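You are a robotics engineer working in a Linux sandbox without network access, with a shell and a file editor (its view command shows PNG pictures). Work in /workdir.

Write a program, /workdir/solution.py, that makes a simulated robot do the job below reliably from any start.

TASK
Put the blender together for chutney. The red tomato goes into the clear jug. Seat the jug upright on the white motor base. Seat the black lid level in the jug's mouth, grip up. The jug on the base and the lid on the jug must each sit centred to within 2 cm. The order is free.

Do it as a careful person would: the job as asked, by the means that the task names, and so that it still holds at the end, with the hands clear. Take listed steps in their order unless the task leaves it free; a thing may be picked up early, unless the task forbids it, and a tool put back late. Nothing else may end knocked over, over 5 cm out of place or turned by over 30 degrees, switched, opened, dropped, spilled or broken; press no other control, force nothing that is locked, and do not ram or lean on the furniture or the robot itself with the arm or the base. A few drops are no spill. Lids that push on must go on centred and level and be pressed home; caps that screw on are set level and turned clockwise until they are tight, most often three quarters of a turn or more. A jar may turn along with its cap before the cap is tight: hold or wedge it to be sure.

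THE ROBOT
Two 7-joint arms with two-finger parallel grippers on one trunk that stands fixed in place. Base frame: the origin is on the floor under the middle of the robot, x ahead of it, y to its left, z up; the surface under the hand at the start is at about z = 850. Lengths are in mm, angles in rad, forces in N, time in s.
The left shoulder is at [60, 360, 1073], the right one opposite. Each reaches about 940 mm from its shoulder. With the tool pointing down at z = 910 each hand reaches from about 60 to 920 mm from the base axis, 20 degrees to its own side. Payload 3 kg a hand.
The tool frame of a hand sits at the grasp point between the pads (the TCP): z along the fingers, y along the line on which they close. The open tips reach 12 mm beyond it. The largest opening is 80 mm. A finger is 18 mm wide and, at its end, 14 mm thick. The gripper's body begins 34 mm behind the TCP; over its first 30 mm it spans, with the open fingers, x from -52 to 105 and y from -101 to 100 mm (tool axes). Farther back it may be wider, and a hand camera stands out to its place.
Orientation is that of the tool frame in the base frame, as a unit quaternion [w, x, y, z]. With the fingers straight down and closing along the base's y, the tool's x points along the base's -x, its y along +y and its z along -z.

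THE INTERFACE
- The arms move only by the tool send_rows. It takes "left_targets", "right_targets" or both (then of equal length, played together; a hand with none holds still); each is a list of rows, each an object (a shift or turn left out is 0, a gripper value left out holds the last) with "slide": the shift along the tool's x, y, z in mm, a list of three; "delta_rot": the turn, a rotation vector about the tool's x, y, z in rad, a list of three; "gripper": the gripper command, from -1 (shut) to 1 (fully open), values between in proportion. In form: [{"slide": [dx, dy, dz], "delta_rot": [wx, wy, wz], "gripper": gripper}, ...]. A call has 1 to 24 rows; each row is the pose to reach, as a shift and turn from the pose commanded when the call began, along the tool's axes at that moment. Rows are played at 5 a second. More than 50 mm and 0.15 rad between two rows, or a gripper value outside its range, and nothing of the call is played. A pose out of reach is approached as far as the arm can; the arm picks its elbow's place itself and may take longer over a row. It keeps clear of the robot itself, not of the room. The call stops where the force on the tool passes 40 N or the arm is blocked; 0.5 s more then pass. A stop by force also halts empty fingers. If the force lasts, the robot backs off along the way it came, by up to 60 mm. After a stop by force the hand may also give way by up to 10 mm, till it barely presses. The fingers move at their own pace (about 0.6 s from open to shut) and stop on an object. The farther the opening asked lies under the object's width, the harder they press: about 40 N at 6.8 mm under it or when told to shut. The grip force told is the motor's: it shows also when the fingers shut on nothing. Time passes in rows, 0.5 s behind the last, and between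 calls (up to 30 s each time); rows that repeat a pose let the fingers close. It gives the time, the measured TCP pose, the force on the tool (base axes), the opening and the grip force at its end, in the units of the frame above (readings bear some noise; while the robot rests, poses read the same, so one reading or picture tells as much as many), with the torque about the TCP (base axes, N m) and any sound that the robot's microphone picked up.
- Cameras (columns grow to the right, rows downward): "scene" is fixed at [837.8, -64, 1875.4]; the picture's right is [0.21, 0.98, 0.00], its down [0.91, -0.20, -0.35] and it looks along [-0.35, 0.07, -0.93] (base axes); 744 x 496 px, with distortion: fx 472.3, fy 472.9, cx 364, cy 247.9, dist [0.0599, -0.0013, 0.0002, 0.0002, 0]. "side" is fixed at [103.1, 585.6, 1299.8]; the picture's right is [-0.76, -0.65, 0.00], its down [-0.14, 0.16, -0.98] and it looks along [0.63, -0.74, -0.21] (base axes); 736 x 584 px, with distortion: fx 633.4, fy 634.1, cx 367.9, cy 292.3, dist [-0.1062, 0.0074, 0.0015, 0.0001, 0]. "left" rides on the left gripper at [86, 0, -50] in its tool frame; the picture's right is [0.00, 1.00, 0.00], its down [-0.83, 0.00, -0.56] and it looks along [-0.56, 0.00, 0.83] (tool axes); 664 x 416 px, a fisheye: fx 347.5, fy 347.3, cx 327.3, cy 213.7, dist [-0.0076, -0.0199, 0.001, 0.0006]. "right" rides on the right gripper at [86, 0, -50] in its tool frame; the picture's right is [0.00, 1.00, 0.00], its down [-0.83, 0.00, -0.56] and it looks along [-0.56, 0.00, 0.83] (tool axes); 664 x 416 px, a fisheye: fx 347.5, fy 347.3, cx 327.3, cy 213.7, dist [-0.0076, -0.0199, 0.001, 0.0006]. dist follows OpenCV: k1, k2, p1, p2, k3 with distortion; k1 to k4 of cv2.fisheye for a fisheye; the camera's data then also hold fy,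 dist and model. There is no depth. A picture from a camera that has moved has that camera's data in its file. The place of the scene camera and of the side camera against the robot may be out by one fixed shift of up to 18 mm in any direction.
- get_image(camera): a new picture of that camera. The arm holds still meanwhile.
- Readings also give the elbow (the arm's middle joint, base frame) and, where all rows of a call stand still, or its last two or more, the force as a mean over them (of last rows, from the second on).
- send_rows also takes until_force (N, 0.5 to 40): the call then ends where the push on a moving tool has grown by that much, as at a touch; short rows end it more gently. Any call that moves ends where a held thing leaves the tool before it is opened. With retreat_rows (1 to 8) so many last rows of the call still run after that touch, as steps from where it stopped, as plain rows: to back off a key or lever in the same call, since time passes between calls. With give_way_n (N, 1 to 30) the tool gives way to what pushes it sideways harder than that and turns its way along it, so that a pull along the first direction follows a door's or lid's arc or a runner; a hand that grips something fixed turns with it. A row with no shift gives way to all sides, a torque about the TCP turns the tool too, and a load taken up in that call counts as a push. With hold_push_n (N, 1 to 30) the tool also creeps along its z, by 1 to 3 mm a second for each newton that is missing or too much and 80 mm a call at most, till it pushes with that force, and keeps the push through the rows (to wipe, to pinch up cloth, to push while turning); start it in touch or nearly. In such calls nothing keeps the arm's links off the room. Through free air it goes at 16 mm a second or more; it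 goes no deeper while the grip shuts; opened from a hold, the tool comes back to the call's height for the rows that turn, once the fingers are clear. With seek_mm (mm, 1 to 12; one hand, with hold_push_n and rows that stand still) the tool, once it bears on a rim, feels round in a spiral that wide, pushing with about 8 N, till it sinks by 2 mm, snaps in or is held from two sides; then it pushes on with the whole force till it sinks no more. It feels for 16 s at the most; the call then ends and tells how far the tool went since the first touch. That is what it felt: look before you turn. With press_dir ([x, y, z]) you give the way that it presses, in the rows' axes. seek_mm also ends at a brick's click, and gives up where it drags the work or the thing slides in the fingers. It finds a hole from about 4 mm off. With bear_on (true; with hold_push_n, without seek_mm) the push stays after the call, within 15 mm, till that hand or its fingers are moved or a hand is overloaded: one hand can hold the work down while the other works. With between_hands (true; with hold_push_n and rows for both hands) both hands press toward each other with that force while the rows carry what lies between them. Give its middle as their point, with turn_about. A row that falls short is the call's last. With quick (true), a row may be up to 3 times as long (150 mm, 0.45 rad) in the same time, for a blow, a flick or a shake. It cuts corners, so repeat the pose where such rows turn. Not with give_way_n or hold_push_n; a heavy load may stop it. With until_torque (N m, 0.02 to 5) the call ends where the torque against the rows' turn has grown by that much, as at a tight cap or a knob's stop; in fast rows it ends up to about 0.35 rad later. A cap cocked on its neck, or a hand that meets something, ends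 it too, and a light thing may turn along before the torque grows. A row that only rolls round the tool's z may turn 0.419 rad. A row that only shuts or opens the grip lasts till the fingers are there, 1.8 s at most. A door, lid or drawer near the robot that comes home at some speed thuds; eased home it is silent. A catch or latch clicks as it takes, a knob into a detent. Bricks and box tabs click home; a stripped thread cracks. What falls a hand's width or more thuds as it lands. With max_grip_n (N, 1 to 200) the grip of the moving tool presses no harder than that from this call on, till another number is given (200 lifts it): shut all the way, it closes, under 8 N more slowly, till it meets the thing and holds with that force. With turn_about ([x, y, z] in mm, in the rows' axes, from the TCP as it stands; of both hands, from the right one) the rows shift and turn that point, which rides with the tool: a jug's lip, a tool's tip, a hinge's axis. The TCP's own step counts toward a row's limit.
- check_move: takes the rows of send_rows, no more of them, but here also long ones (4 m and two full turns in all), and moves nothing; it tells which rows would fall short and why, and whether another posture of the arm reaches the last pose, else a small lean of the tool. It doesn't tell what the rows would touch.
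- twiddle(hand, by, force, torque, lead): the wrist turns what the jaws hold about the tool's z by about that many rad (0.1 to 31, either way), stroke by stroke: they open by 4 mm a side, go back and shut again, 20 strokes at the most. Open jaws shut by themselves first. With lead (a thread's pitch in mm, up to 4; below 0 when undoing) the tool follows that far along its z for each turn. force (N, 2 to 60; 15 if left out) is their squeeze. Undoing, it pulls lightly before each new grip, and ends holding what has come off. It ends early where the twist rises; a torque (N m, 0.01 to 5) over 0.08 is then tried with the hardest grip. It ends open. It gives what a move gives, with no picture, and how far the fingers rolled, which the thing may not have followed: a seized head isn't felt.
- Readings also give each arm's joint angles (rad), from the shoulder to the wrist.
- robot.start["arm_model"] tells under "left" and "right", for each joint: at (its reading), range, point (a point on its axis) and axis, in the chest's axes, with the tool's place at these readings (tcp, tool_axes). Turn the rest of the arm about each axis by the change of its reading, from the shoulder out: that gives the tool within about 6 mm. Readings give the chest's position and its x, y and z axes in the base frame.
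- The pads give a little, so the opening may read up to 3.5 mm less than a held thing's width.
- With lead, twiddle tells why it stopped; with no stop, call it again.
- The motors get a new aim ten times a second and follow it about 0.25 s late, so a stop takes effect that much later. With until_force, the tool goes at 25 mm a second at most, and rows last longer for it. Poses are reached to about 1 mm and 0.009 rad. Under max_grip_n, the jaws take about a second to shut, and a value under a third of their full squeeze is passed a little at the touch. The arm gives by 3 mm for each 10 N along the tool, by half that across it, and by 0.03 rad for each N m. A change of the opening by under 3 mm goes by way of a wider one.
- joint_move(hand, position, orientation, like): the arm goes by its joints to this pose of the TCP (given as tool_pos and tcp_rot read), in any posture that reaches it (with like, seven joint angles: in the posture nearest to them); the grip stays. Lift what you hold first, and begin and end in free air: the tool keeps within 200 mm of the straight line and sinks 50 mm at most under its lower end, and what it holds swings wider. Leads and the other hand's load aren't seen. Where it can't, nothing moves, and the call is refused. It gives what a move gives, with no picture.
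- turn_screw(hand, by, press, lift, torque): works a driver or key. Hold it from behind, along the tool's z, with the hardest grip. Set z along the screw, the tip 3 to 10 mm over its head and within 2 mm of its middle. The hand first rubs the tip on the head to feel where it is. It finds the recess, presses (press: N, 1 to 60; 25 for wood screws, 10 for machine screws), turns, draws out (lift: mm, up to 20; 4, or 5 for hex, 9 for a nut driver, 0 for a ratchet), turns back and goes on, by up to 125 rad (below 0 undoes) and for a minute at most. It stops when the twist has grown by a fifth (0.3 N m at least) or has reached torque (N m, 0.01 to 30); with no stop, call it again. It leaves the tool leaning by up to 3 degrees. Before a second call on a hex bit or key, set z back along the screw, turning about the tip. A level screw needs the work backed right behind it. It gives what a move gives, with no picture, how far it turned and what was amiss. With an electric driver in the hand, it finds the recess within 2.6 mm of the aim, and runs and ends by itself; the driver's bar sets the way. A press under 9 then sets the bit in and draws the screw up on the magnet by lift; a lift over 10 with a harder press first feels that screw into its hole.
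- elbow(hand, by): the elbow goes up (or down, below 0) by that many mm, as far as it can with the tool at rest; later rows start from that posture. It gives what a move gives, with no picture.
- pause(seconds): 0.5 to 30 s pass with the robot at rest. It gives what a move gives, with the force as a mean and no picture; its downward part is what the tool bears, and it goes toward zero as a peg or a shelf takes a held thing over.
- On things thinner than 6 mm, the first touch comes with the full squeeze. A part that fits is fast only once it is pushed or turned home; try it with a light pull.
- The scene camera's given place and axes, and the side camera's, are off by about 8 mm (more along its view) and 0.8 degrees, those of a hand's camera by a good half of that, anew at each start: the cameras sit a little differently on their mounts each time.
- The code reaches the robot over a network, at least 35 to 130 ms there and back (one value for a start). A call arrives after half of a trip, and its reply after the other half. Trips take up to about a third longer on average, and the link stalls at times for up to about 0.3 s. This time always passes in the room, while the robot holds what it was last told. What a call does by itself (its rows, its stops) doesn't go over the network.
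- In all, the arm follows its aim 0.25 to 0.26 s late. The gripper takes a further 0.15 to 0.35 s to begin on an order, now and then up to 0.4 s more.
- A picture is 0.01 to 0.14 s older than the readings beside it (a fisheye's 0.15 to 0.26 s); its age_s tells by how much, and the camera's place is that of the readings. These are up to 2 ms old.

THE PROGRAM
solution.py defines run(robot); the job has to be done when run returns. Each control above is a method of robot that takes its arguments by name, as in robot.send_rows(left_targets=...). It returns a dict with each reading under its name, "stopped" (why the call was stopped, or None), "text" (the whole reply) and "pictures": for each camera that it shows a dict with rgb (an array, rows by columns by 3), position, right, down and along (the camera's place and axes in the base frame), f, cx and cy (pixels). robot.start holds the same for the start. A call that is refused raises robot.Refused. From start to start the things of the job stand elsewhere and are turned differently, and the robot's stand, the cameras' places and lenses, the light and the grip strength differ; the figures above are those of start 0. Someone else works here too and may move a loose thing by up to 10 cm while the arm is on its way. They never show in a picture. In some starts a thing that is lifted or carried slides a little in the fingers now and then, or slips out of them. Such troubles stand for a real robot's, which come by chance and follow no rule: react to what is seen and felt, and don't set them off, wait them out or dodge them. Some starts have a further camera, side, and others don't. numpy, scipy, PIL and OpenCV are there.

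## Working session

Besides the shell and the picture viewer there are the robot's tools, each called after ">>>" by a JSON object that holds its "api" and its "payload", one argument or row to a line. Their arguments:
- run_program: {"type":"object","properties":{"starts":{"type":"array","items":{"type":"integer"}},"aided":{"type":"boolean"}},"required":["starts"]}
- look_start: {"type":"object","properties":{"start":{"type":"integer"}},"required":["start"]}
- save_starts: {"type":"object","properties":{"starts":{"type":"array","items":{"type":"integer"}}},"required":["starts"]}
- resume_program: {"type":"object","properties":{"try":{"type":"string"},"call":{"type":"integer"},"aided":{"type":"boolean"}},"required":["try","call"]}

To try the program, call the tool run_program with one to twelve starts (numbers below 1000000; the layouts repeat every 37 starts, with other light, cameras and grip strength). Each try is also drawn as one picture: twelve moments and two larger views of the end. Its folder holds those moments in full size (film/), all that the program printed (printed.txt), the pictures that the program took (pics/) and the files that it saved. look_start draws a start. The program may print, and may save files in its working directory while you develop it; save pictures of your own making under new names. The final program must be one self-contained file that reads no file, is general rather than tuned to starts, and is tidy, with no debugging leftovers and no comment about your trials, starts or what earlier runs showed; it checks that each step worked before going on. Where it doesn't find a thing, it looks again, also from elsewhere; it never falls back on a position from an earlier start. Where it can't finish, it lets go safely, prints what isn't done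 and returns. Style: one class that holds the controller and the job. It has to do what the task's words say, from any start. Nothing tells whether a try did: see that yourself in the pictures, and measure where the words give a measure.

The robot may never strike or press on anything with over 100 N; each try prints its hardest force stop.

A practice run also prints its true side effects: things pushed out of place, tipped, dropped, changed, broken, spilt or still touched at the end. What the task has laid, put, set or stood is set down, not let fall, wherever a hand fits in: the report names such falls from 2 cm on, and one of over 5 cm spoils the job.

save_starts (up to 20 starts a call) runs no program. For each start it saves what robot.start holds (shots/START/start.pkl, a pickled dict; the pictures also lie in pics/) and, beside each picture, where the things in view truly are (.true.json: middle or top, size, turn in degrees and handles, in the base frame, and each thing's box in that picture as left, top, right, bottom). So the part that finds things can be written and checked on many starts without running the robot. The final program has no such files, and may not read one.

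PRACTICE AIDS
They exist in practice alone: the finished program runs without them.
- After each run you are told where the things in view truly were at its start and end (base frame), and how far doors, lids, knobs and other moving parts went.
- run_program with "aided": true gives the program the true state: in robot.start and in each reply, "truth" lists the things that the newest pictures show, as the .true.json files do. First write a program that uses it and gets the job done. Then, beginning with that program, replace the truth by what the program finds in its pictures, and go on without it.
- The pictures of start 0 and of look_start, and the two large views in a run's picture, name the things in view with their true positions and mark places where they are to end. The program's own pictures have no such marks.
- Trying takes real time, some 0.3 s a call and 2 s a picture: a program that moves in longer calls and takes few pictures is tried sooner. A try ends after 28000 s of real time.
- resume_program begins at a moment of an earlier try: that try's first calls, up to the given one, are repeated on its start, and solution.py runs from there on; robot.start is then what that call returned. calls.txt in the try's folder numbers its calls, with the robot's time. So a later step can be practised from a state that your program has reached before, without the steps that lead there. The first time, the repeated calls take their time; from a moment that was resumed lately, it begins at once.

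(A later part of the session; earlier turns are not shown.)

```bash
cd /workdir; wc -l dev/*.py; cat dev/p1_head.py dev/p2_geo.py
```

```text
   40 dev/cam.py
   37 dev/data.py
   57 dev/dims.py
   13 dev/e1.py
   27 dev/e2.py
   13 dev/e3.py
   20 dev/e4.py
    8 dev/kettle_probe.py
   19 dev/kin.py
   62 dev/lib.py
   20 dev/looks.py
    9 dev/mont.py
   13 dev/offplan.py
   20 dev/ov.py
   77 dev/p1_head.py
  116 dev/p2_geo.py
  199 dev/p3_vis.py
  212 dev/p4_ctl.py
  118 dev/p5_see.py
  118 dev/proto.py
   11 dev/pv.py
    8 dev/r1.py
   11 dev/r2.py
   14 dev/sheet.py
   17 dev/shots.py
    9 dev/t1.py
    8 dev/t10.py
   13 dev/t11.py
   15 dev/t12.py
   44 dev/t2.py
   13 dev/t3.py
   16 dev/t4.py
   19 dev/t5.py
   16 dev/t6.py
   24 dev/t7.py
   15 dev/t8.py
   16 dev/t9.py
   16 dev/tr.py
 1483 total
"""Puts the blender together: tomato into the jug, jug onto the motor base, lid into the jug.

Things are found by fitting their round outlines to the pictures. The same fits tell how each
camera sits on its mount and how a thing hangs in the fingers. Routes are chosen on the arm model.

Lengths are in mm and angles in rad, in the robot's base frame. A thing's place is the middle of
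its underside, and its x axis points to its handle. A hand pose is a vector (x, y, z, yaw, lean,
roll): yaw is the side on which the hand camera stands, lean tips the fingers from straight down
toward that side, and roll tips the line on which they close.
"""
import cv2
import numpy as np
from scipy.spatial.transform import Rotation

X, Y, Z = UPRIGHT = np.eye(3)
DEG = np.pi / 180
COMPASS = np.stack([np.cos(np.arange(24) * 15 * DEG), np.sin(np.arange(24) * 15 * DEG)], 1)
HANDS = ("right", "left")
CAMERAS = HANDS + ("scene", "side")
THINGS = ("base", "lid", "jug", "tomato", "kettle", "timer")
ATTEMPTS = 6
WORST_COST = 25.0
CELL = 6.0

# Sizes; heights count from a thing's underside.
COUNTER = 850.0
TOMATO_GRIP = 31.0
JUG_FLOOR, JUG_HEIGHT, WALL_RADIUS, WALL_TAPER = 22.0, 205.0, 67.5, 2.5 * DEG
BASE_HEIGHT = 150.0
LID_TOP, LID_PLUG = 25.0, 12.0

# For each thing that is carried: what it goes on and at which height, and its width in the fingers.
SEATS = {"tomato": ("jug", JUG_FLOOR), "jug": ("base", BASE_HEIGHT), "lid": ("jug", JUG_HEIGHT - LID_PLUG)}
GRIP_WIDTHS = {"tomato": (45, 72), "jug": (1, 14), "lid": (42, 58)}

# Upright cylinders that cover each thing: (offset toward its handle, radius, height).
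COLUMNS = {
    "base": [(0, 104, 110), (0, 76, 132), (0, 58, 156)],
    "lid": [(0, 74, 26), (0, 28, 40)],
    "jug": [(0, 72, 206), (100, 20, 188)],
    "tomato": [(0, 34, 60)],
    "kettle": [(0, 92, 60), (0, 78, 222), (-15, 20, 246), (112, 26, 206), (-62, 22, 215)],
    "timer": [(0, 34, 62)],
}

# Spheres (x, y, z, radius) that cover a carried thing, in its own frame.
LOADS = {
    "lid": np.array([(*60 * way, 13, 13) for way in COMPASS[::2]]),
    "jug": np.array([(*44 * way, 9, 9) for way in COMPASS[::3]]
                    + [(0, 0, 85, 64), (0, 0, 150, 70), (108, 0, 100, 13), (108, 0, 165, 13)]),
    "tomato": np.array([(0, 0, 28, 30)]),
}

# The parts by whose outlines a thing is known: (picture layer, contrast, kind, shape).
GLASS = ("tint", 0.025, "outside", [(69.8, 203.2), (60.3, 46)])
FOOT_IN_COLLAR = ("dark", 0.25, "outside", [(51.3, 27.5), (55.1, 6), (55.1, -2.5)])
OUTLINES = {
    "base": [("dark", 0.5, "outside", [(55.1, 156), (55.1, 147.5)]),
             ("dark", 0.5, "inside", [(52.2, 155.7), (46.2, 148.1)]),
             ("dark", 0.5, "outside", [(14.6, 148.1)])],
    "lid": [("dark", 0.5, "outside", [(73.3, 19.5), (73.3, 11.6)])],
    "jug": [("dark", 0.25, "outside", [(51.3, 27.5), (51.3, 0)]), GLASS],
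    "tomato": [("red", 0.25, "outside", [(20, 47), (29, 36), (31.5, 26), (29, 15), (20, 5)])],
    "kettle": [("dark", 0.3, "outside", [(57, 210)]),
               ("dark", 0.3, "outside", [(57, 210), (88, 14), (88, 0)])],
    "timer": [("red", 0.25, "outside", [(21, 55), (26, 50), (26, 42)])],
}
HANDLES = {
    "jug": [("dark", 0.25, "tube", [(r, z, 8.6) for r, z in (
        (75.5, 74.7), (99.3, 85.1), (107.6, 98.8), (107.9, 130), (107.8, 161.5), (100.4, 174.3), (82, 177.3))])],
    "kettle": [("dark", 0.3, "tube", [(r, z, 10.5) for r, z in (
        (85, 51), (115, 58), (124, 85), (121, 130), (119, 170), (100, 192), (70, 193))])],
}

# The least share of a thing's outlines that must fit, and how far (as a share) its sizes may be out.
MATCHES = {"base": 0.6, "lid": 0.65, "jug": 0.42, "tomato": 0.55, "kettle": 0.35, "timer": 0.55}
ROUGHNESS = {"base": 0.003, "lid": 0.003, "jug": 0.006, "tomato": 0.025, "kettle": 0.03, "timer": 0.03}


# ---------------------------------------------------------------- poses and arm geometry

def wrap(angle):
    return (angle + np.pi) % (2 * np.pi) - np.pi


def unit(vectors):
    return vectors / np.linalg.norm(vectors, axis=-1, keepdims=True)


def heading(angle):
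    """Level unit vectors at these angles."""
    return np.stack([np.cos(angle), np.sin(angle), np.zeros_like(angle, float)], -1)


def turn(axis, angle):
    """Rotation matrices about one unit axis, for any array of angles."""
    k = np.cross(np.eye(3), axis)
    angle = np.asarray(angle, float)[..., None, None]
    return np.eye(3) + np.sin(angle) * k + (1 - np.cos(angle)) * (k @ k)


def make_pose(point, yaw, lean=0.0, roll=0.0):
    point = np.asarray(point, float)
    return np.stack(np.broadcast_arrays(*np.moveaxis(point, -1, 0), yaw, lean, roll), -1)


def shifted(pose, shift):
    shift = np.asarray(shift, float)
    return pose + np.concatenate([shift, np.zeros_like(shift)], -1)


def at_height(pose, z):
    return shifted(pose, (z - pose[..., 2:3]) * Z)


def tool_axes(pose):
    """The tool's axes, as the columns of a matrix."""
    return turn(Z, pose[..., 3]) @ turn(X, pose[..., 5]) @ turn(Y, -pose[..., 4]) * [1, -1, -1]


def pose_of(point, axes):
    roll = np.arcsin(np.clip(-axes[2, 1], -1, 1))
    yaw = np.arctan2(axes[0, 1], -axes[1, 1])
    fingers = (turn(Z, yaw) @ turn(X, roll)).T @ axes[:, 2]
    return make_pose(point, yaw, np.arctan2(fingers[0], -fingers[2]), roll)


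def forward(arm, joints):
    """TCP, tool axes, joint points and joint axes for a batch of postures."""
    rot, shift = np.tile(np.eye(3), (len(joints), 1, 1)), np.zeros((len(joints), 3))
    points, axes = [], []
    for k, (point, axis) in enumerate(zip(arm["points"], arm["axes"])):
        points.append(rot @ point + shift)
        axes.append(rot @ axis)
        rot = rot @ turn(axis, joints[:, k] - arm["at"][k])
        shift = points[-1] - rot @ point
    return rot @ arm["tcp"] + shift, rot @ arm["tool"], np.stack(points, 1), np.stack(axes, 1)


def follow(arm, joints, point, axes, steps):
    """Moves postures to tool poses by the least joint motion, as the arm's own control does."""
    for _ in range(steps):
        tcp, tool, points, joint_axes = forward(arm, joints)
        jacobian = np.concatenate([np.cross(joint_axes, tcp[:, None] - points) / 1000, joint_axes], 2)
        twist = Rotation.from_matrix(axes @ tool.transpose(0, 2, 1)).as_rotvec()
        error = np.concatenate([(point - tcp) / 1000, twist], 1)
        normal = jacobian.transpose(0, 2, 1) @ jacobian + 1e-4 * np.eye(6)
        step = (jacobian @ np.linalg.solve(normal, error[..., None]))[..., 0]
        step /= np.maximum(1, np.abs(step).max(1, keepdims=True) / 0.5)
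        joints = np.clip(joints + step, arm["low"], arm["high"])
    return joints


# Spheres (x, y, z, radius) in the tool frame: open fingers, body, cameras, wrist.
FINGER_SPHERES = 4
HAND_SPHERES = np.array(
    [[0, side * y, z, r] for side in (-1, 1) for y, z, r in ((46, 0, 11), (54, -22, 12))]
    + [[0, y, z, r] for y in (-80, -40, 0, 40, 80) for z, r in ((-54, 20), (-78, 28))]
    + [[94, 0, -62, 25], [58, 0, -88, 13], [-46, 0, -70, 22], [0, 0, -130, 48], [0, 0, -200, 52],
       [0, 0, -245, 50], [-40, 40, -132, 34], [40, -40, -132, 34]], float)
FINGER_MASK = ((7, 4, 14), (9, -8, 14), (14, -20, 14), (24, -30, 16), (34, -40, 18))
ARM_RADII = np.array([65, 65, 64, 64, 62, 60, 48, 48, 58, 58.0])


def body_spheres(arm, joints, load=None):
    """Centres and radii of spheres that cover hand and arm, then those of the load."""
    tcp, tool, points, axes = forward(arm, joints)
    elbow, wrist = points[:, 3], points[:, 4]
    forearm = axes[:, 4] * np.sign(np.sum(axes[:, 4] * (wrist - elbow), 1, keepdims=True))
    links = [points[:, 2], (points[:, 1] + points[:, 2]) / 2, elbow + 35 * axes[:, 3],
             elbow - 35 * axes[:, 3], wrist - 330 * forearm, wrist - 230 * forearm]
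    links += [wrist - back * forearm + side * axes[:, 5]
              for back, side in ((110, 45), (110, -45), (0, 50), (0, -50))]
    to_base = tool.transpose(0, 2, 1)
    centres = [tcp[:, None] + HAND_SPHERES[:, :3] @ to_base, np.stack(links, 1)]
    radii = [HAND_SPHERES[:, 3], ARM_RADII]
    if load is not None:
        centres.append(tcp[:, None] + load[..., :3] @ to_base)
        radii.append(load[0, :, 3])
    return np.concatenate(centres, 1), np.concatenate(radii)


def clearance(centres, radii, columns):
    """Least gap between spheres and upright cylinders (x, y, radius, top), for each cylinder."""
    beside = np.hypot(centres[..., 0, None] - columns[:, 0], centres[..., 1, None] - columns[:, 1])
    beside, above = beside - columns[:, 2], centres[..., 2, None] - columns[:, 3]
    gap = np.hypot(np.maximum(beside, 0), np.maximum(above, 0)) + np.minimum(np.maximum(beside, above), 0)
    return (gap - radii[:, None]).min(1)


def grid(*values):
    """All combinations of the values, as flat arrays."""
    return [g.ravel() for g in np.meshgrid(*[np.asarray(v, float) for v in values], indexing="ij")]
```

```bash
cd /workdir; cat dev/p3_vis.py
```

```text
# ---------------------------------------------------------------- pictures

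def project(view, points):
    """Pixel columns and rows of points in the base frame."""
    x, y, z = np.moveaxis((points - view["eye"]).astype(np.float32) @ view["axes"].astype(np.float32), -1, 0)
    k = view["dist"]
    if view["fisheye"]:
        radius = np.hypot(x, y) + 1e-6
        angle = np.minimum(np.arctan2(radius, z), 1.5)
        s = angle * angle
        gain = angle * (1 + s * (k[0] + s * (k[1] + s * (k[2] + s * k[3])))) / radius
        u, v = x * gain, y * gain
    else:
        depth = np.maximum(z, 0.6 * np.hypot(x, y) + 1e-3)
        x, y = x / depth, y / depth
        s = x * x + y * y
        gain = 1 + s * (k[0] + s * (k[1] + s * k[4]))
        u = x * gain + 2 * k[2] * x * y + k[3] * (s + 2 * x * x)
        v = y * gain + 2 * k[3] * x * y + k[2] * (s + 2 * y * y)
    return view["cx"] + view["f"] * u, view["cy"] + view["fy"] * v


def make_view(camera, picture, spheres):
    """A picture as layers of darkness, redness and tint, blank where the spheres hide the room."""
    axes = np.stack([picture["right"], picture["down"], picture["along"]], 1)
    view = {key: float(picture[key]) for key in ("f", "fy", "cx", "cy")}
    view.update(camera=camera, dist=[float(k) for k in picture["dist"]], fisheye=picture["model"] == "fisheye",
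                eye=np.array(picture["position"], float), axes=Rotation.from_matrix(axes).as_matrix())
    view["given"] = view["eye"], view["axes"]
    red, green, blue = cv2.split(cv2.GaussianBlur(picture["rgb"].astype(np.float32) + 8, (0, 0), 0.7))
    hidden = np.zeros(red.shape, np.uint8)
    if view["fisheye"]:
        rows, columns = np.indices(red.shape)
        hidden[np.hypot(columns - view["cx"], rows - view["cy"]) > view["f"]] = 1
    for centre, radius in zip(spheres[:, :3], spheres[:, 3]):
        sight = centre - view["eye"]
        if sight @ axes[:, 2] > radius:
            across = np.linalg.svd(sight[None])[2][1:]
            rim = np.stack(project(view, centre + radius * COMPASS @ across), 1)
            cv2.fillConvexPoly(hidden, np.round(rim).astype(np.int32), 1)
    other = np.maximum(green, blue)
    layers = dict(dark=-np.log(np.maximum(red, other)), red=1 - other / red,
                  tint=cv2.GaussianBlur(np.log((green + blue) / (2 * red)), (0, 0), 1.2))
    view["layers"] = {name: np.where(hidden, np.float32("nan"), layer) for name, layer in layers.items()}
    return view


def sample(view, layer, points):
    """A layer's values at points (n, m, 3); not a number where they are out of sight."""
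    u, v = project(view, points)
    return cv2.remap(view["layers"][layer], u, v, cv2.INTER_LINEAR, borderValue=float("nan"))


def outline(kind, shape, eye, count):
    """Points of a part's outline as seen from eye, with the ways across and along it there.

    The part is the outside or the inside of a round body with a profile of (radius, height), or
    a tube along a path of (radius, height, half width). All is in the thing's own frame.
    """
    shape = np.array(shape, float)
    if kind == "tube":
        leg, share = np.divmod((np.arange(count) // 2 + 0.5) * (len(shape) - 1) / (count // 2), 1)
        start, step = shape[leg.astype(int)], np.diff(shape, axis=0)[leg.astype(int)]
        middles, tangents = (start + share[:, None] * step)[:, :2] @ [X, Z], step[:, :2] @ [X, Z]
        ways = unit(np.cross(tangents, middles - eye[..., None, :])) * np.resize([1, -1], count)[:, None]
        return middles + (start + share[:, None] * step)[:, 2:] * ways, ways, tangents
    side = 1 if kind == "outside" else -1
    ways = heading((np.arange(count) + 0.5) * 2 * np.pi / count)
    radius, height = shape.T
    reach = (radius - (eye @ ways.T)[..., None]) / np.maximum(eye[..., 2, None, None] - height, 1)
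    pick = np.argmax(side * reach, -1)
    return radius[pick][..., None] * ways + height[pick][..., None] * Z, side * ways, np.cross(Z, ways)


def likeness(view, parts, feet, axes, gap, count=24):
    """How well the parts' outlines show (-1 to 1) for each of these places and turns of a thing."""
    eyes, to_base = ((view["eye"] - feet)[:, None] @ axes)[:, 0], np.swapaxes(axes, -1, -2)
    drops = []
    for layer, contrast, kind, shape in parts:
        points, ways, _ = outline(kind, shape, eyes, count)
        points, step = feet[:, None] + points @ to_base, gap * ways @ to_base
        drops.append((sample(view, layer, points - step) - sample(view, layer, points + step)) / contrast)
    drops = np.clip(np.concatenate(drops, 1), -1, 1)
    return np.nansum(drops, 1) / np.maximum(np.isfinite(drops).sum(1), 0.6 * drops.shape[1])


def hunt(view, parts, foot, axes, pivot, spread):
    """Tries shifts, and turns about the pivot, of about this spread; gives the pose that shows best."""
    random = np.random.default_rng(0)
    size = 150 * int(np.sum(np.array(spread) > [4, 4, 4, 0.01, 0.01, 0.01]) + 1)
    moves = random.normal(size=(4 * size, 6))
    moves[0] = 0
    for scatter, gap in zip(np.geomspace(0.5, 0.04, 12), np.geomspace(5, 1.5, 12)):
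        turns = Rotation.from_rotvec((moves * spread)[:, 3:]).as_matrix()
        feet = pivot + turns @ (foot - pivot) + (moves * spread)[:, :3]
        order = np.argsort(0.004 * np.square(moves).sum(1) - likeness(view, parts, feet, turns @ axes, gap))
        best = moves[order[:size // 20]]
        moves = np.vstack([best, np.repeat(best, 19, 0) + scatter * random.normal(size=(19 * len(best), 6))])
    return feet[order[0]], turns[order[0]] @ axes


def edges(view, parts, foot, axes, pixels, count=64):
    """Finds the edges within some pixels of a thing's outlines.

    Gives the outline points, the normals of the planes of sight through their edges, the edges'
    strengths (not a number where out of sight) and the pixels that a mm makes at each.
    """
    found, rows = [], np.arange(count)
    steps = np.arange(-pixels - 2, pixels + 2.1, 0.5)
    for layer, contrast, kind, shape in parts:
        points, ways, tangents = (v @ axes.T for v in outline(kind, shape, (view["eye"] - foot) @ axes, count))
        sight = points + foot - view["eye"]
        across = unit(np.cross(tangents, sight))
        across *= np.sign(np.sum(across * ways, 1))[:, None]
        scale = view["f"] / np.linalg.norm(sight, axis=1)
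        step = across / scale[:, None]
        values = sample(view, layer, (points + foot)[:, None] + steps[:, None] * step[:, None])
        hidden = np.isnan(values).any(1)
        values = np.nan_to_num(values)
        levels = -np.exp(-values) if layer == "dark" else values
        slope = np.roll(levels, 1, 1) - np.roll(levels, -1, 1)
        peak = np.argmax((slope * np.exp(-0.5 * (steps / pixels) ** 2))[:, 4:-4], 1) + 4
        before, at, after = (slope[rows, peak + k] for k in (-1, 0, 1))
        offset = steps[peak] + np.clip((after - before) / np.maximum(8 * at - 4 * (before + after), 1e-6), -0.5, 0.5)
        strength = np.clip((values[rows, peak - 4] - values[rows, peak + 4]) / contrast, 0, 1)
        normals = unit(np.cross(tangents, sight + offset[:, None] * step))
        found.append((points + foot, normals, np.where(hidden, np.nan, strength), scale))
    return [np.concatenate(column) for column in zip(*found)]


def fit(view, parts, foot, axes, slack):
    """Fits a thing's pose to the edges near its outlines; slack is how far the pose may be out."""
    prior, moved = np.diag(1 / np.square(slack)), np.zeros(6)
    for pixels in (6, 4, 3, 2.5):
        points, normals, strength, scale = edges(view, parts, foot, axes, pixels)
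        miss = np.sum(normals * (view["eye"] - points), 1) * scale
        jacobian = np.concatenate([normals, np.cross(points - foot, normals)], 1) * scale[:, None]
        step = np.zeros(6)
        for width in np.geomspace(pixels, 1, 6):
            weight = 0.2 * np.nan_to_num(strength) / (1 + ((miss - jacobian @ step) / width) ** 2) ** 2
            certainty = jacobian.T * weight @ jacobian + prior
            step = np.linalg.solve(certainty, jacobian.T @ (weight * miss) - prior @ moved)
        moved += step
        foot, axes = foot + step[:3], Rotation.from_rotvec(step[3:]).as_matrix() @ axes
    share = np.isfinite(strength).mean()
    close = np.abs(miss - jacobian @ step) < 1 + 0.6 * scale
    return dict(at=foot, axes=axes, doubt=np.linalg.inv(certainty)[:3, :3],
                match=np.mean(np.nan_to_num(strength) * close) / max(share, 0.5))


def body_parts(name, raised):
    return [FOOT_IN_COLLAR, GLASS] if name == "jug" and raised else OUTLINES[name]


# ---------------------------------------------------------------- the belief
# A belief is a Kalman filter's state and covariance: each camera's error of mounting (a shift and
# a turn in its own axes), then each thing's place.

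SLOTS = {name: slice(6 * k, 6 * k + 6) for k, name in enumerate(CAMERAS)}
SLOTS.update({name: slice(6 * len(CAMERAS) + 3 * k, 6 * len(CAMERAS) + 3 * k + 3) for k, name in enumerate(THINGS)})


def first_belief():
    on_hand, fixed = [4, 4, 4] + [0.35 * DEG] * 3, [10, 10, 14] + [0.6 * DEG] * 3
    spread = np.concatenate([on_hand if camera in HANDS else fixed for camera in CAMERAS] + [np.ones(3 * len(THINGS))])
    return np.zeros(len(spread)), np.diag(spread ** 2)


def renewed(belief, name, foot):
    """The belief with a thing put about here; on the counter its height is known well."""
    (state, doubt), slot = (part.copy() for part in belief), SLOTS[name]
    raised = foot[2] > COUNTER + 10
    state[slot] = [*foot[:2], foot[2] if raised else COUNTER]
    doubt[slot, :] = doubt[:, slot] = 0
    doubt[slot, slot] = np.diag(np.square([60, 60, 8 if raised else 0.4]))
    return state, doubt


def mount_effect(view, point):
    """How a point seems to shift with each error of the camera's mount."""
    return np.hstack([view["axes"], np.cross(view["axes"].T, point - view["eye"]).T])


def fused(belief, name, view, found):
    """The belief bettered by a fit, or None if the two don't agree."""
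    (state, doubt), mount, place = belief, SLOTS[view["camera"]], SLOTS[name]
    effect = np.zeros((3, len(state)))
    effect[:, place], effect[:, mount] = np.eye(3), mount_effect(view, found["at"])
    miss = found["at"] - state[place] - effect[:, mount] @ (state[mount] - view["mount"])
    sight = found["at"] - view["eye"]
    rough = max(ROUGHNESS[name], 0.015 * (state[place][2] > COUNTER + 10))
    noise = found["doubt"] + rough ** 2 * (np.outer(sight, sight) + 130 ** 2 * np.eye(3))
    trust = np.linalg.inv(effect @ doubt @ effect.T + noise)
    if miss @ trust @ miss > 18:
        return None
    gain = doubt @ effect.T @ trust
    return state + gain @ miss, doubt - gain @ effect @ doubt
```

```bash
cd /workdir; cat dev/p4_ctl.py dev/p5_see.py
```

```text
class BlenderJob:
    """Drives the two arms and does the job."""

    def __init__(self, robot):
        self.robot = robot
        self.reading = robot.start
        self.belief = first_belief()
        self.things, self.handled = {}, set()
        chest, chest_axes = np.array(robot.start["chest position"]), np.array(robot.start["chest axes"])
        self.arms, self.roomy = {}, []
        for hand in HANDS:
            model = robot.start["arm_model"][hand]
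            axes = np.array(model["axis"]) @ chest_axes
            low, high = np.array(model["range"]).T
            self.arms[hand] = dict(
                at=np.array(model["at"]), low=low, high=high,
                points=chest + np.array(model["point"]) @ chest_axes,
                axes=axes / np.linalg.norm(axes, axis=1, keepdims=True),
                tcp=chest + np.array(model["tcp"]) @ chest_axes,
                tool=Rotation.from_matrix((np.array(model["tool_axes"]) @ chest_axes).T).as_matrix())
            centres, radii = body_spheres(self.arms[hand], self.joints(hand)[None])
            self.roomy += [(*c[:2], r) for c, r in zip(centres[0], radii)]
            self.roomy.append((*self.shoulder(hand)[:2], 100.0))

    # ------------------------------------------------------------ readings and motion

    def call(self, name, **arguments):
        reply = getattr(self.robot, name)(**arguments)
        if "clock" in reply:
            self.reading = reply
        return reply

    def joints(self, hand):
        return np.array(self.reading[f"{hand}_joint angles"], float)

    def shoulder(self, hand):
        return self.arms[hand]["points"][0]

    def frame(self, hand):
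        """The measured TCP and tool axes."""
        w, x, y, z = self.reading[f"{hand}_tcp_rot"]
        return np.array(self.reading[f"{hand}_tool_pos"], float), Rotation.from_quat([x, y, z, w]).as_matrix()

    def pose(self, hand):
        return pose_of(*self.frame(hand))

    def opening(self, hand):
        return self.reading[f"{hand}_opening"]

    def push(self, hand):
        """The mean upward force on the resting tool; a load makes it negative."""
        return self.call("pause", seconds=1.0)[f"{hand}_contact_force"][2]

    def send(self, hand, poses, **options):
        point, axes = self.frame(hand)
        twists = Rotation.from_matrix(axes.T @ tool_axes(poses)).as_rotvec()
        rows = [{"slide": slide.tolist(), "delta_rot": twist.tolist()}
                for slide, twist in zip((poses[:, :3] - point) @ axes, twists)]
        return self.call("send_rows", **{f"{hand}_targets": rows}, **options)["stopped"]

    def span(self, hand, goal):
        start = self.pose(hand)
        way = goal - start
        way[3] = wrap(way[3])
        return start, way

    def move(self, hand, goal, step=36.0):
        """Goes to a pose in a straight line, easing in and out; tells whether it arrived."""
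        for _ in range(8):
            start, way = self.span(hand, goal)
            length = max(np.linalg.norm(way[:3]), 330 * np.abs(way[3:]).sum()) / step
            pieces = max(1, np.ceil(length / 18))
            pace = np.array([0.3, 0.7] + [1] * int(length / pieces) + [0.6, 0.25, 0, 0])
            if self.send(hand, start + np.outer(np.cumsum(pace) / pace.sum() / pieces, way)):
                return False
            if pieces == 1:
                return np.linalg.norm(self.pose(hand)[:3] - goal[:3]) < 10
        return False

    def feel(self, hand, goal, force, step=3.0):
        """Creeps toward a pose; tells whether the tool met something on the way."""
        for _ in range(8):
            start, way = self.span(hand, goal)
            count = max(1, int(np.ceil(np.linalg.norm(way[:3]) / step)))
            shares = np.minimum(np.arange(1, min(count + 2, 24) + 1) / count, 1)
            if self.send(hand, start + np.outer(shares, way), until_force=force):
                return True
            if shares[-1] == 1:
                break
        return False

    def bear_down(self, hand, force):
        """From a touch, sinks until the tool presses down with this force."""
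        for _ in range(8):
            missing = force - self.push(hand)
            if missing < 1.5:
                return True
            pose = shifted(self.pose(hand), -min(0.3 + missing / 5, 2.5) * Z)
            self.send(hand, np.array([pose] * 3))
        return False

    def grip(self, hand, opening, force=200):
        rows = [{"gripper": opening / 40 - 1}] * (7 if force < 200 else 3)
        self.call("send_rows", **{f"{hand}_targets": rows}, max_grip_n=force)

    def swing(self, hand, pose, joints):
        """Goes by the joints to a pose in free air, in the given posture."""
        x, y, z, w = Rotation.from_matrix(tool_axes(pose)).as_quat()
        try:
            reply = self.call("joint_move", hand=hand, position=pose[:3].tolist(),
                              orientation=[w, x, y, z], like=joints.tolist())
        except self.robot.Refused as e:
            print('refused', e)
            return False
        return not reply["stopped"]

    # ------------------------------------------------------------ planning

    def columns(self, without=()):
        """The things as upright cylinders (x, y, radius, top), each with its thing's name."""
        found = []
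        for name, thing in self.things.items():
            if name in without:
                continue
            for reach, radius, top in SHAPES[name]:
                x, y, z = thing["at"] + reach * heading(thing.get("handle", 0.0))
                found.append((x, y, radius, z + top))
        return np.array(found).reshape(-1, 4)

    def strain(self, hand, joints, columns, room, load=None):
        """The cost of postures: near things, near joint limits, or outside the room known free."""
        arm = self.arms[hand]
        centres, radii = body_spheres(arm, joints, load)
        cost = np.zeros(len(joints))
        if len(columns):
            cost += ((np.maximum(0, 28 - clearance(centres, radii, columns).min(1)) / 12) ** 3)
        bulk = slice(FINGER_SPHERES, len(HAND_SPHERES) + len(ARM_RADII))
        low = (centres[:, bulk, 2] - radii[bulk]).min(1) - COUNTER
        cost += (np.maximum(0, 22 - low) / 8) ** 3
        beyond = (centres[..., :2] @ COMPASS.T + radii[:, None] - room).max((1, 2))
        cost += (np.maximum(0, beyond) / 55) ** 3
        slack = np.minimum(joints - arm["low"], arm["high"] - joints).min(1)
        cost += (np.maximum(0, 0.5 - slack) / 0.22) ** 3
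        return cost + (np.maximum(0, 1.0 - joints[:, 3]) / 0.2) ** 3

    def seeds(self, hand, first, swivel):
        """Postures from which to solve for these poses, the elbow swung aside by swivel."""
        arm = self.arms[hand]
        sense = np.sign(arm["axes"][:, 2])
        aim, rest = first[:, :3] - self.shoulder(hand), arm["tcp"] - self.shoulder(hand)
        bearing = np.arctan2(aim[:, 1], aim[:, 0])
        rest_turn = np.arctan2(rest[1], rest[0]) - pose_of(arm["tcp"], arm["tool"])[3]
        joints = np.tile([0, 0.3, 0, 1.7, 0, 1.2, 0], (len(first), 1))
        joints[:, 0], joints[:, 2] = (bearing + swivel) * sense[0], -swivel * sense[2]
        middle = (arm["low"][6] + arm["high"][6]) / 2
        joints[:, 6] = middle + wrap(arm["at"][6] + (first[:, 3] - bearing + rest_turn) * sense[6] - middle)
        return np.clip(joints, arm["low"], arm["high"])

    def in_reach(self, hand, routes):
        aim = routes[..., :3] - self.shoulder(hand)
        fingers = tool_axes(routes)[..., 2]
        aim = aim - 207 * fingers
        along = np.sum(aim * fingers, -1)
        across = np.linalg.norm(aim - along[..., None] * fingers, axis=-1)
        return (np.hypot(along, across - 88) < 716).all(1)

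    def plan(self, hands, routes, costs, columns, loads=None, carried=(), here=False):
        """Plays routes (n, poses, 6) on the arm model and gives the best, or None.

        columns holds the obstacles of each leg. loads are spheres that ride in the tool frame on
        the legs in carried. The routes begin from a posture of choice, or from the present one.
        """
        discs = np.array(self.roomy + [c[:3] for c in self.columns()])
        room = (discs[:, :2] @ COMPASS.T + discs[:, 2:]).max(0)
        best = None
        for hand in hands:
            arm, now = self.arms[hand], self.joints(hand)
            index, swivel = grid(np.flatnonzero(self.in_reach(hand, routes)), [0] if here else [-0.9, 0, 0.9])
            index = index.astype(int)
            if not len(index):
                continue
            first = routes[index, 0]
            joints = np.tile(now, (len(index), 1))
            cost = np.zeros(len(index))
            if not here:
                joints = follow(arm, self.seeds(hand, first, swivel), first[:, :3], tool_axes(first), 12)
                for share in np.linspace(0.15, 1, 7):
                    cost = np.maximum(cost, self.strain(hand, now + share * (joints - now), self.columns(), room))
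            entry = joints
            for leg in range(routes.shape[1] - 1):
                way = routes[index, leg + 1] - routes[index, leg]
                count = int(np.ceil(max(np.linalg.norm(way[:, :3], axis=1).max() / 45, np.abs(way[:, 3:]).max() / 0.25, 1)))
                for share in np.arange(1, count + 1) / count:
                    pose = routes[index, leg] + share * (routes[index, leg + 1] - routes[index, leg])
                    joints = follow(arm, joints, pose[:, :3], tool_axes(pose), 3)
                    missed = np.linalg.norm(forward(arm, joints)[0] - pose[:, :3], axis=1) > 3
                    load = loads[index] if leg in carried else None
                    cost = np.maximum(cost, self.strain(hand, joints, columns[leg], room, load) + 1e3 * missed)
                    keep = cost + costs[index] < (best["cost"] if best else WORST_COST)
                    index, joints, entry, cost = index[keep], joints[keep], entry[keep], cost[keep]
                    if not len(index):
                        break
                if not len(index):
                    break
            if len(index):
                total = cost + costs[index] + 0.03 * np.abs(entry - now).sum(1)
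                k = np.argmin(total)
                if best is None or total[k] < best["cost"]:
                    best = dict(hand=hand, route=routes[index[k]], joints=entry[k], cost=total[k], index=index[k], last=joints[k])
        return best

    # ------------------------------------------------------------ seeing

    def view_of(self, camera, picture):
        """A picture made ready for use, with the robot's own parts blanked out."""
        spheres = []
        for hand in HANDS:
            if hand == camera:
                point, axes = self.frame(hand)
                spheres += [(*point + axes @ [0, side * (self.opening(hand) / 2 + y), z], radius)
                            for side in (-1, 1) for y, z, radius in FINGER_MASK]
            else:
                centres, radii = body_spheres(self.arms[hand], self.joints(hand)[None])
                spheres += list(np.column_stack([centres[0], radii]))
        return make_view(camera, picture, np.array(spheres))

    def look(self, camera):
        return self.view_of(camera, self.call("get_image", camera=camera)["pictures"][camera])

    def true_up(self, view):
        """Corrects a view by what is known of its camera's mount."""
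        eye, axes = view["given"]
        view["mount"] = self.belief[0][SLOTS[view["camera"]]]
        view["axes"] = axes @ Rotation.from_rotvec(-view["mount"][3:]).as_matrix()
        view["eye"] = eye - view["axes"] @ view["mount"][:3]

    def blur(self, view, point):
        """How far a point seen in this view may be out, from what is not known of the mount."""
        slot, effect = SLOTS[view["camera"]], mount_effect(view, point)
        return np.sqrt(np.diag(effect @ self.belief[1][slot, slot] @ effect.T).max())

    def measure(self, name, view, foot, axes, reach):
        """Fits a standing thing to a view, within about reach of this pose; None if it isn't there."""
        self.true_up(view)
        blur, raised = self.blur(view, foot), foot[2] > COUNTER + 10
        tilt = 0.04 if raised and name != "tomato" else 1e-4
        spin = 0.1 if name in HANDLES else 1e-4
        parts = body_parts(name, raised) + HANDLES.get(name, [])
        foot, axes = hunt(view, parts, foot, axes, foot, (reach + blur, reach + blur, blur + 4 * raised, tilt, tilt, spin))
        found = fit(view, parts, foot, axes, (40, 40, 40, tilt, tilt, spin))
        return found if found["match"] > MATCHES[name] else None

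    def keep(self, name, belief, axes):
        self.belief = belief
        self.things[name] = dict(axes=axes)
        for other, thing in self.things.items():
            thing["at"] = belief[0][SLOTS[other]]

    def expect(self, name, foot, axes=UPRIGHT):
        """Notes where a thing should now stand."""
        self.keep(name, renewed(self.belief, name, foot), axes)

    def track(self, name, view):
        """Finds a standing thing again near its known place; tells whether it is there."""
        thing = self.things[name]
        found = self.measure(name, view, thing["at"], thing["axes"], 7)
        if found is None:
            return False
        moved = renewed(self.belief, name, [*found["at"][:2], thing["at"][2]])
        for belief in [moved] if thing["at"][2] > COUNTER + 10 else [self.belief, moved]:
            belief = fused(belief, name, view, found)
            if belief:
                self.keep(name, belief, found["axes"])
                return True
        return False

    def likely_places(self, name, views, floor):
        """The places on a level where most views agree that the thing shows."""
        xs, ys = np.arange(100, 1150, CELL), np.arange(-1000, 1000, CELL)
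        feet = np.stack(np.broadcast_arrays(xs[:, None], ys, floor), -1)
        parts, votes = body_parts(name, floor > COUNTER), 0
        for view in views:
            self.true_up(view)
            score = np.array([likeness(view, parts, row, UPRIGHT, 4, 16) for row in feet], np.float32)
            size = 2 * int(1 + 1.5 * self.blur(view, feet.mean((0, 1))) / CELL) + 1
            disc = cv2.getStructuringElement(cv2.MORPH_ELLIPSE, (size, size))
            votes = votes + np.maximum(cv2.dilate(score, disc), 0) ** 2
        votes, places = cv2.GaussianBlur(votes, (0, 0), 1), []
        for _ in range(3):
            places.append(feet.reshape(-1, 3)[np.argmax(votes)])
            votes[np.linalg.norm(feet - places[-1], axis=-1) < 70] = 0
        return places

    def facing(self, name, views, foot):
        """A thing's axes, by the side on which its handle shows."""
        if name not in HANDLES:
            return UPRIGHT
        turns, votes = turn(Z, np.arange(0, 360, 4) * DEG), 0
        for view in views:
            spread = [4 + self.blur(view, foot)] * 2 + [0] * 4
            seen, _ = hunt(view, body_parts(name, foot[2] > COUNTER), foot, UPRIGHT, foot, spread)
            votes = votes + np.maximum(likeness(view, HANDLES[name], np.tile(seen, (90, 1)), turns, 6), 0) ** 2
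        return turns[np.argmax(votes)]

    def find(self, name, views):
        """Searches the views for a thing. Gives the likeliest place and whether it surely is there."""
        floors = [COUNTER]
        if name in self.handled:
            support, height = SEATS[name]
            floors.append(self.things[support]["at"][2] + height)
        guesses = []
        for floor in floors:
            for foot in self.likely_places(name, views, floor):
                axes = self.facing(name, views, foot)
                fits = [(view, self.measure(name, view, foot, axes, 5)) for view in views]
                fits = sorted((pair for pair in fits if pair[1]), key=lambda pair: np.trace(pair[1]["doubt"]))
                belief, used = renewed(self.belief, name, foot), []
                for view, found in fits:
                    if better := fused(belief, name, view, found):
                        belief = better
                        used.append(dict(found, camera=view["camera"]))
                guesses.append((sum(found["match"] for found in used), foot, belief, used))
        _, foot, belief, used = max(guesses, key=lambda guess: guess[0])
        sure = len(used) > 1 and (name not in SEATS or any(found["camera"] in HANDS for found in used))
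        if sure:
            self.keep(name, belief, used[0]["axes"])
        self.debug = [(round(g[0], 2), g[1].round(), [(u["camera"], round(u["match"], 2)) for u in g[3]]) for g in guesses]
        return foot, sure
```

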